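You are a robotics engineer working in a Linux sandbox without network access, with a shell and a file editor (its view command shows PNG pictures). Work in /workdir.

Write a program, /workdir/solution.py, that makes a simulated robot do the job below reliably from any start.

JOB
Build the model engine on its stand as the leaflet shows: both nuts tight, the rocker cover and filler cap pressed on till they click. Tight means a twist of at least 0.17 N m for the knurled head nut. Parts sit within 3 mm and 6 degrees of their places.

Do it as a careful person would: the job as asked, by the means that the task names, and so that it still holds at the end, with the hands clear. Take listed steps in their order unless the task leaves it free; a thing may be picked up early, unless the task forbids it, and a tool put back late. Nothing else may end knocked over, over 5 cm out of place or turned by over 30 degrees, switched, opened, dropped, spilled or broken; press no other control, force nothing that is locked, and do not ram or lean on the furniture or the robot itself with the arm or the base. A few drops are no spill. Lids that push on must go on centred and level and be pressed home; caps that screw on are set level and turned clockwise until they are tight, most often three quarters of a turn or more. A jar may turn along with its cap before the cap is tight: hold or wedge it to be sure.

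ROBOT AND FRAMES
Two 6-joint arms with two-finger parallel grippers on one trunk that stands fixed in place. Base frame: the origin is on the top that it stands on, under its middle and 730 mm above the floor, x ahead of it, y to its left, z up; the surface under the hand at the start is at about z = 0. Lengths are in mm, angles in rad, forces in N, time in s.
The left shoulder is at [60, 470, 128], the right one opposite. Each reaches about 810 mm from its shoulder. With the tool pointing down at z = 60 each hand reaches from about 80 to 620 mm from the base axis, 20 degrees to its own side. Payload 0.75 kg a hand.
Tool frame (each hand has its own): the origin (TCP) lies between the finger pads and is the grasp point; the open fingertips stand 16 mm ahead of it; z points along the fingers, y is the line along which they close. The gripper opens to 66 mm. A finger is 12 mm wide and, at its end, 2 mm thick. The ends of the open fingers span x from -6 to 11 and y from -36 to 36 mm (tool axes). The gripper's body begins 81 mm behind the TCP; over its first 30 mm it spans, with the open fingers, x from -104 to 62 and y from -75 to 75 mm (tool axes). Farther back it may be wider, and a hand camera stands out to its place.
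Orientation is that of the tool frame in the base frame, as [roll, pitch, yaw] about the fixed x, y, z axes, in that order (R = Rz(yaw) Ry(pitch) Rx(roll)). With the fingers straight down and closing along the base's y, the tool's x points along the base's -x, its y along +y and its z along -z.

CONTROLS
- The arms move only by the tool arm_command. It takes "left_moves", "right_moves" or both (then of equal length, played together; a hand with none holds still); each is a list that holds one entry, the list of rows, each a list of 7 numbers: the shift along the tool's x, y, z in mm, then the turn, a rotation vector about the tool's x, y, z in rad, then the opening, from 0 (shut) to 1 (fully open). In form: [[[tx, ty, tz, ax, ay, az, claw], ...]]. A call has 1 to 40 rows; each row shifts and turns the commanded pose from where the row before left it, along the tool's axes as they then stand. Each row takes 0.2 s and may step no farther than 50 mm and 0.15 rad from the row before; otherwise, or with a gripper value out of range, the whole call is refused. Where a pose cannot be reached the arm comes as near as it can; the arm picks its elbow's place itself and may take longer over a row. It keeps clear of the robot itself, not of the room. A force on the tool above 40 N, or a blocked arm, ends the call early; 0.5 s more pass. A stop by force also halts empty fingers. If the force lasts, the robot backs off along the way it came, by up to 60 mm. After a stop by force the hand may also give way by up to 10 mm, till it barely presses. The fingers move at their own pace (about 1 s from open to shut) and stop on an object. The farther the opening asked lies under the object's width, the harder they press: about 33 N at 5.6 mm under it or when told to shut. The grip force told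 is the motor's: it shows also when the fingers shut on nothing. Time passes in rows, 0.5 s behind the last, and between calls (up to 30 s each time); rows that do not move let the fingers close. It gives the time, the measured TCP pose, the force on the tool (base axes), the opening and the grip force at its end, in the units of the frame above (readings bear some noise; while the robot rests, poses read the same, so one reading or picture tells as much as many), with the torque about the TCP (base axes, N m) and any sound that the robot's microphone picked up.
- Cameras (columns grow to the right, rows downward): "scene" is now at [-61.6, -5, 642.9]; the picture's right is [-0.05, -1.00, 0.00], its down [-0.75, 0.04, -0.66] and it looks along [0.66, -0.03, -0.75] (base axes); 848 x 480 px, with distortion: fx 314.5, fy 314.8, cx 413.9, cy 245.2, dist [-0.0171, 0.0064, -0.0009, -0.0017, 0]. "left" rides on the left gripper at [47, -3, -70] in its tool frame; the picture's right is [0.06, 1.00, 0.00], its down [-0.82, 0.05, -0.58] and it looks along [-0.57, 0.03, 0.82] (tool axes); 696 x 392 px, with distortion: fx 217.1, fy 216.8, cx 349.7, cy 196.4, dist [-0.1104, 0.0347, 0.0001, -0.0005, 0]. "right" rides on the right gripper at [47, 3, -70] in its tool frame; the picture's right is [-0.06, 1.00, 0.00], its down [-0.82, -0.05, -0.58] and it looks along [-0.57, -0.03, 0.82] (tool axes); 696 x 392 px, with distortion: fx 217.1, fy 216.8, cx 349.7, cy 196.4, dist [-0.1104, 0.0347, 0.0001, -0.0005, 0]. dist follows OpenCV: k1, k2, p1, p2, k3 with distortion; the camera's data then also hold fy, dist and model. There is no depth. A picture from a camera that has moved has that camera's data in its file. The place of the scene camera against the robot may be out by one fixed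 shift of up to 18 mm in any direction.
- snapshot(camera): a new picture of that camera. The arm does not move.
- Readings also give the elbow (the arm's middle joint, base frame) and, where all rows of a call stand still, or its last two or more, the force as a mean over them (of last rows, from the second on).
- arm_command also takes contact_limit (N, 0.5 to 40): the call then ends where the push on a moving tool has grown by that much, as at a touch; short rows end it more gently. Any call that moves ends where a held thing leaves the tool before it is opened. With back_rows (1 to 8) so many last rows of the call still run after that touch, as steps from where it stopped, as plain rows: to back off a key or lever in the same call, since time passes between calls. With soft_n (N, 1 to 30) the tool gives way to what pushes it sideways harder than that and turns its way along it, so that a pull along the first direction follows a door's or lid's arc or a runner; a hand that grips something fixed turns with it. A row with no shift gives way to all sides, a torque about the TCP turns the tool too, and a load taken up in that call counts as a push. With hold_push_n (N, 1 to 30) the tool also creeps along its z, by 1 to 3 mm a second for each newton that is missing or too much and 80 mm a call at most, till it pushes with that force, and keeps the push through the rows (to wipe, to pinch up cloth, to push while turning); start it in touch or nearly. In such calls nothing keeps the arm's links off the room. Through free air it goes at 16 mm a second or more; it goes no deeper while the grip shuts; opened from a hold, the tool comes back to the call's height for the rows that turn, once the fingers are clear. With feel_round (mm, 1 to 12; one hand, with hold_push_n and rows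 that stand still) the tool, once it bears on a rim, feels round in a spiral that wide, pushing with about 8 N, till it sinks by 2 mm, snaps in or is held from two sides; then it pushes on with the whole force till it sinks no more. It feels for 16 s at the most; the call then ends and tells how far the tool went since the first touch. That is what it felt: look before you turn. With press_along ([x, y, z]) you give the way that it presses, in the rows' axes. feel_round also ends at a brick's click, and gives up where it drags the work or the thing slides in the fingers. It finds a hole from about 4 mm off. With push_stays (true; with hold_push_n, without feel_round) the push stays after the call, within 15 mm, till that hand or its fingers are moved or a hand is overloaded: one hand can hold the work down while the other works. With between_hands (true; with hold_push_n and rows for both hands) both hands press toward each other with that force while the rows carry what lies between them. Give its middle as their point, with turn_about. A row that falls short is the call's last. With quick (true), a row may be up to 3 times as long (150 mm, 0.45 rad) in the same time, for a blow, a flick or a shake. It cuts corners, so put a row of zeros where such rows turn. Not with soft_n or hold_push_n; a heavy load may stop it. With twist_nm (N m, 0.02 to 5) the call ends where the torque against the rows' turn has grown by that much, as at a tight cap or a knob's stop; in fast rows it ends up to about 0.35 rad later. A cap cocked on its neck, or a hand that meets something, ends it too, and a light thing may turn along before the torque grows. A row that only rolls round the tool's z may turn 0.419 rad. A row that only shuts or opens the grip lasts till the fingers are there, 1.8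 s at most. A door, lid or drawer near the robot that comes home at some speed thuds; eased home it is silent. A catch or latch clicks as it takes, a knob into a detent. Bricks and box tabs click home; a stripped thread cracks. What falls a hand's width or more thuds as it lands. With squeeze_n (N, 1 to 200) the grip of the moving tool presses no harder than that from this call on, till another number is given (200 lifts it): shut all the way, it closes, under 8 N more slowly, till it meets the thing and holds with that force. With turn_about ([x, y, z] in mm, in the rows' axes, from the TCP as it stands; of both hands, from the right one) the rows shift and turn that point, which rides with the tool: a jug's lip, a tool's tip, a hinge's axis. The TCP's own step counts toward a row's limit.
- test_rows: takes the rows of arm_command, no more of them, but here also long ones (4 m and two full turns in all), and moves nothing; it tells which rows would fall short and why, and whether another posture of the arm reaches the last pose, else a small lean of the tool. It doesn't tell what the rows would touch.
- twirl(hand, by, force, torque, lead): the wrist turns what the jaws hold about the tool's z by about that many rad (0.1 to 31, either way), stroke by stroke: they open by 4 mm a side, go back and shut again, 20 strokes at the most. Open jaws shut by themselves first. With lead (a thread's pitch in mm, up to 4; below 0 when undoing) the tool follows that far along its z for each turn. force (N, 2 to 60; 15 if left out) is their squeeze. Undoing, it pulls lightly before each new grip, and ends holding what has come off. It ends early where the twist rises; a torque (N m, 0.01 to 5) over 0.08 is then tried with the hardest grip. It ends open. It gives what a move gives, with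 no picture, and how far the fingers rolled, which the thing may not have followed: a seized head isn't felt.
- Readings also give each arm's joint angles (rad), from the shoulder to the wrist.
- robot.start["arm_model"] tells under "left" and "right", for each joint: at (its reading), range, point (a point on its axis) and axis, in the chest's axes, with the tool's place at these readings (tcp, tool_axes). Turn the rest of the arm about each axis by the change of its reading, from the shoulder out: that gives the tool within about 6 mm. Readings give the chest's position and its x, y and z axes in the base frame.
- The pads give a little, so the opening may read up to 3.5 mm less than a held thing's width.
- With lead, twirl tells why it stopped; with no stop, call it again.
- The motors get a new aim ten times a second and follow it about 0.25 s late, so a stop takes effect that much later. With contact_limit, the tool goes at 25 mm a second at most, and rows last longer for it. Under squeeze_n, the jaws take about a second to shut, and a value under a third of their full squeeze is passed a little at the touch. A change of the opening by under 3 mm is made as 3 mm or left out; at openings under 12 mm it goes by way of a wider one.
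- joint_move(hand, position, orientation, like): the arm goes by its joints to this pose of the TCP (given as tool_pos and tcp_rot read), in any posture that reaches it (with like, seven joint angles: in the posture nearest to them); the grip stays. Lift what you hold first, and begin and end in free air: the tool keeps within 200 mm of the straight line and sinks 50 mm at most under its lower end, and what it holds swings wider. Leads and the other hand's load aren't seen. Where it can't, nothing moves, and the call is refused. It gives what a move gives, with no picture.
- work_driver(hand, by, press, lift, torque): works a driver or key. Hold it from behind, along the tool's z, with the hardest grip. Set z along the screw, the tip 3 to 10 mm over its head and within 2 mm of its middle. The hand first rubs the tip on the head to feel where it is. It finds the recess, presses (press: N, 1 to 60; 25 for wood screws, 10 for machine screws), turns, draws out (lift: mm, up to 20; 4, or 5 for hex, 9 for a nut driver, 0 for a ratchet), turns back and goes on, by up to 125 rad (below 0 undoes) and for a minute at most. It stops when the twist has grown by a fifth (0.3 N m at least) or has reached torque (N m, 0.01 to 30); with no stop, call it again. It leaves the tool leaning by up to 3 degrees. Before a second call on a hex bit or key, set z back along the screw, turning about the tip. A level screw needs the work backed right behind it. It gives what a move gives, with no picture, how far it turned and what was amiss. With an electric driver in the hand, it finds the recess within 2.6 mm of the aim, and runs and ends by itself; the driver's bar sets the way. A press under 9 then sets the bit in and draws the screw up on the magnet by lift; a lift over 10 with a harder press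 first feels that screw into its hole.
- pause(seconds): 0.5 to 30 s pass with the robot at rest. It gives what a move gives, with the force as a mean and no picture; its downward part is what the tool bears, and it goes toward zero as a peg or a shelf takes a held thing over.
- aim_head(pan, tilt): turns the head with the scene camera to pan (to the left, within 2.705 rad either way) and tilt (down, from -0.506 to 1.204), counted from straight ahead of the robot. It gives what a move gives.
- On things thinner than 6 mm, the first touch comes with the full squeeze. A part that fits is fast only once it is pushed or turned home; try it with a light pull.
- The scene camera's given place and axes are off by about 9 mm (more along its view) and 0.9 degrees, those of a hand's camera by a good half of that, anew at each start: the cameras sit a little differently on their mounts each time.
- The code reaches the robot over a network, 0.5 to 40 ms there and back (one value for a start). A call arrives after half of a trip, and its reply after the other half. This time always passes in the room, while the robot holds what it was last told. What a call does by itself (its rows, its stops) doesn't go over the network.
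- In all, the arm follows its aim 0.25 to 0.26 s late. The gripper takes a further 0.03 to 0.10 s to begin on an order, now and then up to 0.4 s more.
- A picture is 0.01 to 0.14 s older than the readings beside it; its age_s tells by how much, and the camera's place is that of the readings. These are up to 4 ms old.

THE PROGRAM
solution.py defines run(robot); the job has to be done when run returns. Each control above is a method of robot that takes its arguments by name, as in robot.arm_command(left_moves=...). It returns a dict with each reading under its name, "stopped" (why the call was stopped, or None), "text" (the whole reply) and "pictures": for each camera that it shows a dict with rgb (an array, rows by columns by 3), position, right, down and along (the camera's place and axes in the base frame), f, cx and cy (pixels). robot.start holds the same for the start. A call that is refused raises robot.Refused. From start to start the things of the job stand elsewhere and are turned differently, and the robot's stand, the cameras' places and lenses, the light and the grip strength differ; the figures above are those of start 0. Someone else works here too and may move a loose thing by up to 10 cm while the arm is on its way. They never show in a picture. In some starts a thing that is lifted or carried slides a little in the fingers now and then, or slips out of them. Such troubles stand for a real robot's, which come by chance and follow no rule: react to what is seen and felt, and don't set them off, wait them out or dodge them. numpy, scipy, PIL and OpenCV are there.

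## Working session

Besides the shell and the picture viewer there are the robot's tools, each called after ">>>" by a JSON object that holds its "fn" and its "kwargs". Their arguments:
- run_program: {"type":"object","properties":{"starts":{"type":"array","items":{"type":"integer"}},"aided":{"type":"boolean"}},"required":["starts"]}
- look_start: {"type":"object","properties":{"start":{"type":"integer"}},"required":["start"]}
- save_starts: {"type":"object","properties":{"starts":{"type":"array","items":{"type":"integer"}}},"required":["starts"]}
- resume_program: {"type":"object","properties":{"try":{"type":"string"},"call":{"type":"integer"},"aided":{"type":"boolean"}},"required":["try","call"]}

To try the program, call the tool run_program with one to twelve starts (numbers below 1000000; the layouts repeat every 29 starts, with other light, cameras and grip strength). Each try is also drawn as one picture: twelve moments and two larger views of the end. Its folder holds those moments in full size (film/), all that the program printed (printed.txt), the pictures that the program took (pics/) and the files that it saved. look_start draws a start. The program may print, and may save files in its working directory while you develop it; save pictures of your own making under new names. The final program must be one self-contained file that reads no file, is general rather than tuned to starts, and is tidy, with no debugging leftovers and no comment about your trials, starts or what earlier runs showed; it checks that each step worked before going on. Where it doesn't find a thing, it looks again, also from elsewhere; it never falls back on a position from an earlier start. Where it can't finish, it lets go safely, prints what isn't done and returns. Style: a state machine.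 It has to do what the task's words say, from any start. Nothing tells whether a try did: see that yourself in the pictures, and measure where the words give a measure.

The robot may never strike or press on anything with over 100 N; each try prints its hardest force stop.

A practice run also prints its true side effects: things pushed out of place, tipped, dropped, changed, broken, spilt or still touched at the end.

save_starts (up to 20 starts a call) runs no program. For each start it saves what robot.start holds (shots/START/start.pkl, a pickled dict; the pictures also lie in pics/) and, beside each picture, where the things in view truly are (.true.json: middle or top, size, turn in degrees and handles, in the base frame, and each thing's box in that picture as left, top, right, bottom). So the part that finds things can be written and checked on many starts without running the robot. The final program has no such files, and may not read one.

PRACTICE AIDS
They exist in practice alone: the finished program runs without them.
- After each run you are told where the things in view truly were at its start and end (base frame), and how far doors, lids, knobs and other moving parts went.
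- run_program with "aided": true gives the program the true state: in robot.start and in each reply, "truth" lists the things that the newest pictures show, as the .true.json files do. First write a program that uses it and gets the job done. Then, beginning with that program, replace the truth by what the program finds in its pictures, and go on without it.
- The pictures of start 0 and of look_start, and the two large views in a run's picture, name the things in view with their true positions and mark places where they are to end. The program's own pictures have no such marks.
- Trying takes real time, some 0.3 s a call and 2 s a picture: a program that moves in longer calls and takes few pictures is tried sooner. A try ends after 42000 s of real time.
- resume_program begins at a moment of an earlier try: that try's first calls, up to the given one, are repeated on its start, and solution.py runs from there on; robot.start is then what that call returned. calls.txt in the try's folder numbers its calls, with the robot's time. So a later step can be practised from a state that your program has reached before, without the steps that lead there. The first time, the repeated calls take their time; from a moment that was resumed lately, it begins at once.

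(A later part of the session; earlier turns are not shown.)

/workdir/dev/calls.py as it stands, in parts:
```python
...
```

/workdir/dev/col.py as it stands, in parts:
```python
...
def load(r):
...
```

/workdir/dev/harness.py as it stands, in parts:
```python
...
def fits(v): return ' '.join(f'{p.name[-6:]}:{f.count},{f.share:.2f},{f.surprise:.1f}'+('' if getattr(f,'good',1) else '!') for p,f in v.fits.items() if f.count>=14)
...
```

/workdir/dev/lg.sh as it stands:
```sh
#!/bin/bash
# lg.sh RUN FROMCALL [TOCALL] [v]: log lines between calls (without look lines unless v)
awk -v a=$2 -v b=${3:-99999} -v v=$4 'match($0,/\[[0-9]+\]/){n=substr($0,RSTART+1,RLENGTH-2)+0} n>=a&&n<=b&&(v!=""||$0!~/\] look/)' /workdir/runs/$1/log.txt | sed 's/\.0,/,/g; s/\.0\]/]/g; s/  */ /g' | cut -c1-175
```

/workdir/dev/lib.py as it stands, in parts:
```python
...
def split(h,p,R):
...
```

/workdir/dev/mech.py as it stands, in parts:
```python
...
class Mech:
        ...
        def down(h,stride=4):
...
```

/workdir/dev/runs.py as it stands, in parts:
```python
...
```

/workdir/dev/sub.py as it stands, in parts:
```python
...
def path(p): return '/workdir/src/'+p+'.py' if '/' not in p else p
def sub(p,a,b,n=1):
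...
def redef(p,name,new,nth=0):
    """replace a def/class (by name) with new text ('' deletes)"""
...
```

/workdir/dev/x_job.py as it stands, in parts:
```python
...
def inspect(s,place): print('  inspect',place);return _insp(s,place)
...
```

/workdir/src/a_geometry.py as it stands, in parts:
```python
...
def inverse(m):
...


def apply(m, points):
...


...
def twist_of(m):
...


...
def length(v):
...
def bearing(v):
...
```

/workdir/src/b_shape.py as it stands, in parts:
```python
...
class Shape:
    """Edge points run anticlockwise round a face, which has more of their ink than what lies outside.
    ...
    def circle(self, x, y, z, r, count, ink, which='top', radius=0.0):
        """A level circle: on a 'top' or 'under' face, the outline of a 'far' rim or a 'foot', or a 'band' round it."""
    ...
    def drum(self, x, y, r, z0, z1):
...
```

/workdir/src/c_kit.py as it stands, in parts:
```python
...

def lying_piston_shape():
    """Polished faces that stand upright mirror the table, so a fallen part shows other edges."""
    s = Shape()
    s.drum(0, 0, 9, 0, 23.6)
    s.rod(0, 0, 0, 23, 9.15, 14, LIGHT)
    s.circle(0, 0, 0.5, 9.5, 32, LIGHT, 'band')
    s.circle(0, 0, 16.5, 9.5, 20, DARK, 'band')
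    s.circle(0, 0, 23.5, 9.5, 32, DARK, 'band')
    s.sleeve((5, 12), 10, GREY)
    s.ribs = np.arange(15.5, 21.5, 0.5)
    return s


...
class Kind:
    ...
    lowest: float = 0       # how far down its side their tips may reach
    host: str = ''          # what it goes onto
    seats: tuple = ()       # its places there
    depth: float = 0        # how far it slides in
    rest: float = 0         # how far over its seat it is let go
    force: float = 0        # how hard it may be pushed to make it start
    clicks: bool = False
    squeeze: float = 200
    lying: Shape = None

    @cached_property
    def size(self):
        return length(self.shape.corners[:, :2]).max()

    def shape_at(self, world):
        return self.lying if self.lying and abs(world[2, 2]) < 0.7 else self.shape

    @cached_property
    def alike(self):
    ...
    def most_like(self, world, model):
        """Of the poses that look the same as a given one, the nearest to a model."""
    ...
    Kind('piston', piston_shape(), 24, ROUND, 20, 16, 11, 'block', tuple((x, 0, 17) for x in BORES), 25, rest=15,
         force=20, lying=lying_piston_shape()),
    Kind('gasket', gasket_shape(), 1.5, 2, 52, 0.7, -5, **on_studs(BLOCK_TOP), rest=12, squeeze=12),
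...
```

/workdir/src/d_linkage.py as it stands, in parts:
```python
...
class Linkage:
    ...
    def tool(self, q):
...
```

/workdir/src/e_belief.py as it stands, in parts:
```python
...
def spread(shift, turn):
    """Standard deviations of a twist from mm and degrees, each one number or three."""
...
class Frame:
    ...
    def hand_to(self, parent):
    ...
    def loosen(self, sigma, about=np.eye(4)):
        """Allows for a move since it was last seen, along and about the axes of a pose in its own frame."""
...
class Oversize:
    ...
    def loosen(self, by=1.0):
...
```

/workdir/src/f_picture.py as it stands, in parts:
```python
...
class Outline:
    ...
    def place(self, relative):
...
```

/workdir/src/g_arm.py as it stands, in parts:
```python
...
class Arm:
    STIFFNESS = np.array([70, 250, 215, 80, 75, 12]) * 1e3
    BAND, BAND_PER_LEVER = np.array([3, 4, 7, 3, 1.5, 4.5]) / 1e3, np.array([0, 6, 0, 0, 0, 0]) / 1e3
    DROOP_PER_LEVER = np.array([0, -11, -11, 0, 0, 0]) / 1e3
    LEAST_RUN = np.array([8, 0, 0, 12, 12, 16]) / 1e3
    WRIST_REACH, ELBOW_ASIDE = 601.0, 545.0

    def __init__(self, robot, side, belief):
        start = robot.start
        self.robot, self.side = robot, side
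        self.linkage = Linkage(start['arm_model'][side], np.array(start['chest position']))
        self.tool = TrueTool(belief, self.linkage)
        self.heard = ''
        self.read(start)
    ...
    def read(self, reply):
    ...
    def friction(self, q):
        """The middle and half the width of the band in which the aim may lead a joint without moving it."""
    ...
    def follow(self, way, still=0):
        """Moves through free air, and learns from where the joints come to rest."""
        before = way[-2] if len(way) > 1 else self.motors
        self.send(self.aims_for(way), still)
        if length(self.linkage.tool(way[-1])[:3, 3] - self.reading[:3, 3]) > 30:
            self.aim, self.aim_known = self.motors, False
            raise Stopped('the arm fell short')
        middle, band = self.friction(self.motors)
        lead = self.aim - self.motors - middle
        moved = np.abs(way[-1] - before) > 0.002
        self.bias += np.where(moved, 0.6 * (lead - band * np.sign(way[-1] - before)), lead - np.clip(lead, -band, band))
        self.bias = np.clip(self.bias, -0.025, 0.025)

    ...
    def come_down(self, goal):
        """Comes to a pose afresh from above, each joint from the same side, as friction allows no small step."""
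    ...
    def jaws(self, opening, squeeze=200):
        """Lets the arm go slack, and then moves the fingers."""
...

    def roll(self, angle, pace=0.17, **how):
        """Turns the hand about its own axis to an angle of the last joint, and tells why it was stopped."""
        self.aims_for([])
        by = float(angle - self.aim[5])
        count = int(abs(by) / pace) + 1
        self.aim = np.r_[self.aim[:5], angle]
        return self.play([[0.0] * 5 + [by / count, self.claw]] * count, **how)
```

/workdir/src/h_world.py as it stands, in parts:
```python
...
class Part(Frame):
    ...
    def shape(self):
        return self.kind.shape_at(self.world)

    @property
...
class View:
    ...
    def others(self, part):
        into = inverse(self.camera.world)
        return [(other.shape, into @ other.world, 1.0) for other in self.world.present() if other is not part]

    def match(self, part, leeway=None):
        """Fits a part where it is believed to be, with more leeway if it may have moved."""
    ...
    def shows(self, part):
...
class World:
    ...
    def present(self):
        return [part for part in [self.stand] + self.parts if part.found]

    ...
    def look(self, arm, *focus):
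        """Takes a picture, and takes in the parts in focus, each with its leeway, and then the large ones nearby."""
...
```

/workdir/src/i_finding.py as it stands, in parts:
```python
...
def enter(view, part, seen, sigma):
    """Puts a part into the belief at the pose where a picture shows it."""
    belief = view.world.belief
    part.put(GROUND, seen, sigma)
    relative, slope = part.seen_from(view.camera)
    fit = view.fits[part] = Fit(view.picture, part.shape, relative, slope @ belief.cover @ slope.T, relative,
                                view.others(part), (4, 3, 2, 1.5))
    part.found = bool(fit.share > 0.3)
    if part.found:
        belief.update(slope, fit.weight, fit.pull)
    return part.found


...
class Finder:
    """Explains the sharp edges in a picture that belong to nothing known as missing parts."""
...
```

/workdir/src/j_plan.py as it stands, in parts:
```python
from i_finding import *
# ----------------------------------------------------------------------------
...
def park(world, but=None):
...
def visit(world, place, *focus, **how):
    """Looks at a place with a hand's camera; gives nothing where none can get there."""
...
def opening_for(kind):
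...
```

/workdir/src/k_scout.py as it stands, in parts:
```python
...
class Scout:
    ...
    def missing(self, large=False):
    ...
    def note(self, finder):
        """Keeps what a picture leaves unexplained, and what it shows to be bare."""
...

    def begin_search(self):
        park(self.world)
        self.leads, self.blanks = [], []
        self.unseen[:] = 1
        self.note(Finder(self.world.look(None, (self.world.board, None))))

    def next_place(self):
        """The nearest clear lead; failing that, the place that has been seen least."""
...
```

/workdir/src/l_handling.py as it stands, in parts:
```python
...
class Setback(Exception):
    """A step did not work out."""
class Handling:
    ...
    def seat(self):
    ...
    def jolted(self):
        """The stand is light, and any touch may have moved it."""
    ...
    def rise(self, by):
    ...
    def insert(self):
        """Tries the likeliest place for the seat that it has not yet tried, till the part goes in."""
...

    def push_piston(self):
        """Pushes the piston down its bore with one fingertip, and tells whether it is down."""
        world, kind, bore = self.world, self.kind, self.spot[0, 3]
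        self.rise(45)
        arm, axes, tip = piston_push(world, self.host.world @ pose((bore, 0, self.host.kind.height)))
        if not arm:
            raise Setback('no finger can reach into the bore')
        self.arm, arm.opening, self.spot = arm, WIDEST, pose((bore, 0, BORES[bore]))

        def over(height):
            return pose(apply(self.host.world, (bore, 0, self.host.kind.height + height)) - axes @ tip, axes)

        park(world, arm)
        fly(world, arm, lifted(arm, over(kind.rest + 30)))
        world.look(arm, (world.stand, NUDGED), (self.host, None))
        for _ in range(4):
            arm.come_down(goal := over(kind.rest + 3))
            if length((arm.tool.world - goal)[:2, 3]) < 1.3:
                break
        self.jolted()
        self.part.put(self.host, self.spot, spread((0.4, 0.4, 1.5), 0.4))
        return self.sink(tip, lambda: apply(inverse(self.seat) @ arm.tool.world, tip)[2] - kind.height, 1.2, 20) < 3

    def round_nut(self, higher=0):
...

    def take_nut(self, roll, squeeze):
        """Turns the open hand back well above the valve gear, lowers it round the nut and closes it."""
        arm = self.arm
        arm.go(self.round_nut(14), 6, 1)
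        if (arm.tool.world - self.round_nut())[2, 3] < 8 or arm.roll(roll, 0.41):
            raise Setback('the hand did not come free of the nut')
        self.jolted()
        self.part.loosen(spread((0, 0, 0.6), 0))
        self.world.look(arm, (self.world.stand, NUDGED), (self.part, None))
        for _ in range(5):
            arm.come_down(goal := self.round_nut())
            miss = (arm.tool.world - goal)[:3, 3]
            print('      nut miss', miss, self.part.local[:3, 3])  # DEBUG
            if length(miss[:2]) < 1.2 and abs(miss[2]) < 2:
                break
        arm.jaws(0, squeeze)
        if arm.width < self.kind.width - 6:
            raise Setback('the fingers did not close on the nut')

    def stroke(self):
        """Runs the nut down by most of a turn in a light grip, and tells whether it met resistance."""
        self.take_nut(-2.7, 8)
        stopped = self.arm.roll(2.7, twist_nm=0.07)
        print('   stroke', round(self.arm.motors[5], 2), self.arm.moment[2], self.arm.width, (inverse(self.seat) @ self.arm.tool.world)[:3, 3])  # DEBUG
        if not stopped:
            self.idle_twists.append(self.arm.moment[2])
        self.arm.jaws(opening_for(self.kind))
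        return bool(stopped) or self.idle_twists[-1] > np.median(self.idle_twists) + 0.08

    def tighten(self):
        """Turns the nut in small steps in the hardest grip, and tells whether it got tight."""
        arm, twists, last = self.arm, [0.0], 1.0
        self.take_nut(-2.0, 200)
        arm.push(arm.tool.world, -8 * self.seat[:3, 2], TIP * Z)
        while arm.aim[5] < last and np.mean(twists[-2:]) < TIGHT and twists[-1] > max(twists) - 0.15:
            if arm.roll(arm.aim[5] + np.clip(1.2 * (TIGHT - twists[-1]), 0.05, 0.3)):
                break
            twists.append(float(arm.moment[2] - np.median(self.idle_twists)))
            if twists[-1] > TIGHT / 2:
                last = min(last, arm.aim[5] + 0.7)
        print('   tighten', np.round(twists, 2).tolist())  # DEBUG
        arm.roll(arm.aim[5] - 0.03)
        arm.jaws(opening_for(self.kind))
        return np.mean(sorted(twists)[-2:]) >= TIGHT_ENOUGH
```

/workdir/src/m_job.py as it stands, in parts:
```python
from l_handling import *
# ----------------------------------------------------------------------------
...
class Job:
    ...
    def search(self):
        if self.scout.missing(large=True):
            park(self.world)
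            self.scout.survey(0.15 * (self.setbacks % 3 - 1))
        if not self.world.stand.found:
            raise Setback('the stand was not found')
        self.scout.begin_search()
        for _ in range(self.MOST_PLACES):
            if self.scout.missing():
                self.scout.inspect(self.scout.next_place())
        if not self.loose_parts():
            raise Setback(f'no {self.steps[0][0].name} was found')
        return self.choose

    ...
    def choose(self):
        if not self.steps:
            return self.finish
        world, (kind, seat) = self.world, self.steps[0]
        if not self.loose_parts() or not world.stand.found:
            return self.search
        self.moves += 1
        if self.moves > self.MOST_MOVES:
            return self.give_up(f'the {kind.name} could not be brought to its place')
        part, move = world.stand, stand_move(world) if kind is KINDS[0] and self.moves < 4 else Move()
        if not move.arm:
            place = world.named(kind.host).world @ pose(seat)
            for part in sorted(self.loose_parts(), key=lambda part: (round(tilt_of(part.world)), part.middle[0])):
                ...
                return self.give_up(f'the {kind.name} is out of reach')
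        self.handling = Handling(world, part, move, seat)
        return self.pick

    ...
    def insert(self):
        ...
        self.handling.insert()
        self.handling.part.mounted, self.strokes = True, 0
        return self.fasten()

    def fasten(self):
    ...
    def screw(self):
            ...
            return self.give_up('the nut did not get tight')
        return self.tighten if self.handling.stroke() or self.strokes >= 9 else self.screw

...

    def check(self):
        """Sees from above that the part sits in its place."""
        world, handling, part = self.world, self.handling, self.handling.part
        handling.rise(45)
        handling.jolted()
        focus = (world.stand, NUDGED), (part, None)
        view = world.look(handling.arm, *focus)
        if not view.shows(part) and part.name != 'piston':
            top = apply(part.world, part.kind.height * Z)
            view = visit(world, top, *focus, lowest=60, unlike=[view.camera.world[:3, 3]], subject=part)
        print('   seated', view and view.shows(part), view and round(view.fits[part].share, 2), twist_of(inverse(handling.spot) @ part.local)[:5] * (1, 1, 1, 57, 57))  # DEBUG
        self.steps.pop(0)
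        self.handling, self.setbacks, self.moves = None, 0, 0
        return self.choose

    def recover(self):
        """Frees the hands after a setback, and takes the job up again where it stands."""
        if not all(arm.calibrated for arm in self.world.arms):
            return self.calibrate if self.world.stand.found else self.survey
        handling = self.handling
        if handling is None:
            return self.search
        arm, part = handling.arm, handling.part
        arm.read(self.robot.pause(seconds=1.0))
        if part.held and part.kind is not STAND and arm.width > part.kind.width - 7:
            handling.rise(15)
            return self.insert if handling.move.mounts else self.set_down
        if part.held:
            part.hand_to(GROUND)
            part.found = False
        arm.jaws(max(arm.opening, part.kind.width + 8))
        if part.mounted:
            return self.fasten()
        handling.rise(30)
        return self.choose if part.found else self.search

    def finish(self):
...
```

>>> {"fn": "run_program", "kwargs": {"starts": [26,25], "aided": true}}

```text
start 26: the program ran to its end; ended at 1155 s after 766 calls; force stops 0; side effects: none; picture: runs/023_start26/film.png
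truly, at the start (base frame, mm): engine display stand middle [362.0, -39.0, 70.0], turned -90.0 degrees; model engine block middle [463.0, 96.0, 30.0], turned 86.0 degrees; model piston middle [303.0, 182.0, 21.0], turned -160.0 degrees; model piston middle [243.0, 259.0, 21.0], turned -155.0 degrees; model piston middle [462.0, 225.0, 21.0], turned 145.0 degrees; model head gasket middle [392.0, 165.0, 19.0], turned -90.0 degrees; model cylinder head middle [461.0, -252.0, 28.0], turned -90.0 degrees; model air cleaner middle [271.0, -227.0, 18.0], turned 59.0 degrees; model exhaust stack middle [437.0, -425.0, 39.0], turned -2.0 degrees; model radiator core middle [452.0, 283.0, 54.0], turned -90.0 degrees; model oil filter middle [210.0, 171.0, 26.0], turned 34.0 degrees; knurled head nut middle [260.0, 116.0, 16.0], turned -149.0 degrees; knurled head nut middle [248.0, 3.0, 16.0], turned -48.0 degrees; model rocker cover middle [216.0, -343.0, 21.0], turned -48.0 degrees; model filler cap middle [373.0, -238.0, 16.0], turned 26.0 degrees; engine project board middle [362.0, -47.0, 12.0], turned -90.0 degrees
truly, at the end (base frame, mm): engine display stand middle [366.0, -40.0, 70.0], turned -89.0 degrees; model engine block middle [367.0, -48.0, 74.0], turned 91.0 degrees; model head gasket middle [366.0, -47.0, 96.0], turned -89.0 degrees; model cylinder head middle [370.0, -48.0, 116.0], turned -89.0 degrees; model air cleaner middle [411.0, -48.0, 134.0], turned 30.0 degrees; model exhaust stack middle [329.0, -77.0, 143.0], turned 34.0 degrees; model radiator core middle [365.0, 49.0, 70.0], turned -89.0 degrees; model oil filter middle [324.0, 3.0, 42.0], turned -55.0 degrees; knurled head nut middle [367.0, -104.0, 124.0], turned -162.0 degrees;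 knurled head nut middle [366.0, 8.0, 124.0], turned -72.0 degrees; model rocker cover middle [366.0, -48.0, 129.0], turned 91.0 degrees; model filler cap middle [366.0, -48.0, 141.0], turned 42.0 degrees; silicone tub middle [647.0, 443.0, 50.0], turned -76.0 degrees; yellow resin bottle middle [677.0, -477.0, 63.0], turned -98.0 degrees; teal resin bottle middle [647.0, -572.0, 63.0], turned -118.0 degrees; engine project board middle [363.0, -47.0, 12.0], turned -90.0 degrees
LEFT [] the hand did not come free of the nut

start 25: the program ran to its end; ended at 772 s after 521 calls; force stops 0; side effects: none; picture: runs/023_start25/film.png
truly, at the start (base frame, mm): engine display stand middle [349.0, -21.0, 70.0], turned -91.0 degrees; model engine block middle [470.0, 180.0, 30.0], turned -91.0 degrees; model piston middle [269.0, 207.0, 21.0], turned -42.0 degrees; model piston middle [243.0, 38.0, 21.0], turned -80.0 degrees; model piston middle [235.0, -3.0, 21.0], turned 83.0 degrees; model piston middle [244.0, 80.0, 21.0], turned 17.0 degrees; model head gasket middle [385.0, 182.0, 19.0], turned -91.0 degrees; model cylinder head middle [443.0, -237.0, 28.0], turned -91.0 degrees; model air cleaner middle [301.0, -319.0, 18.0], turned -41.0 degrees; model exhaust stack middle [429.0, -330.0, 39.0], turned -24.0 degrees; model radiator core middle [448.0, 298.0, 54.0], turned -91.0 degrees; model oil filter middle [334.0, 334.0, 26.0], turned -57.0 degrees; knurled head nut middle [299.0, -444.0, 7.0], turned 114.0 degrees; knurled head nut middle [243.0, -346.0, 16.0], turned 168.0 degrees; model rocker cover middle [222.0, -68.0, 21.0], turned 163.0 degrees; model filler cap middle [309.0, -375.0, 16.0], turned -176.0 degrees
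truly, at the end (base frame, mm): engine display stand middle [349.0, -17.0, 70.0], turned -91.0 degrees; model engine block middle [350.0, -25.0, 74.0], turned 89.0 degrees; model head gasket middle [349.0, -25.0, 96.0], turned -91.0 degrees; model cylinder head middle [352.0, -26.0, 116.0], turned -90.0 degrees; model air cleaner middle [301.0, -319.0, 18.0], turned -41.0 degrees; model exhaust stack middle [429.0, -330.0, 39.0], turned -24.0 degrees; model radiator core middle [350.0, 72.0, 70.0], turned -90.0 degrees; model oil filter middle [308.0, 27.0, 42.0], turned -10.0 degrees; knurled head nut middle [348.0, -81.0, 128.0], turned -78.0 degrees; knurled head nut middle [350.0, 31.0, 124.0], turned -164.0 degrees; model rocker cover middle [222.0, -68.0, 21.0], turned 163.0 degrees; model filler cap middle [309.0, -375.0, 16.0], turned -176.0 degrees; engine project board middle [349.0, -30.0, 12.0], turned -91.0 degrees; engine leaflet middle [622.0, -47.0, 133.0], turned -90.0 degrees; silicone tub middle [647.0, 443.0, 50.0], turned -76.0 degrees
LEFT ['nut', 'rocker cover', 'filler cap', 'exhaust stack', 'air cleaner'] the hand did not come free of the nut
```

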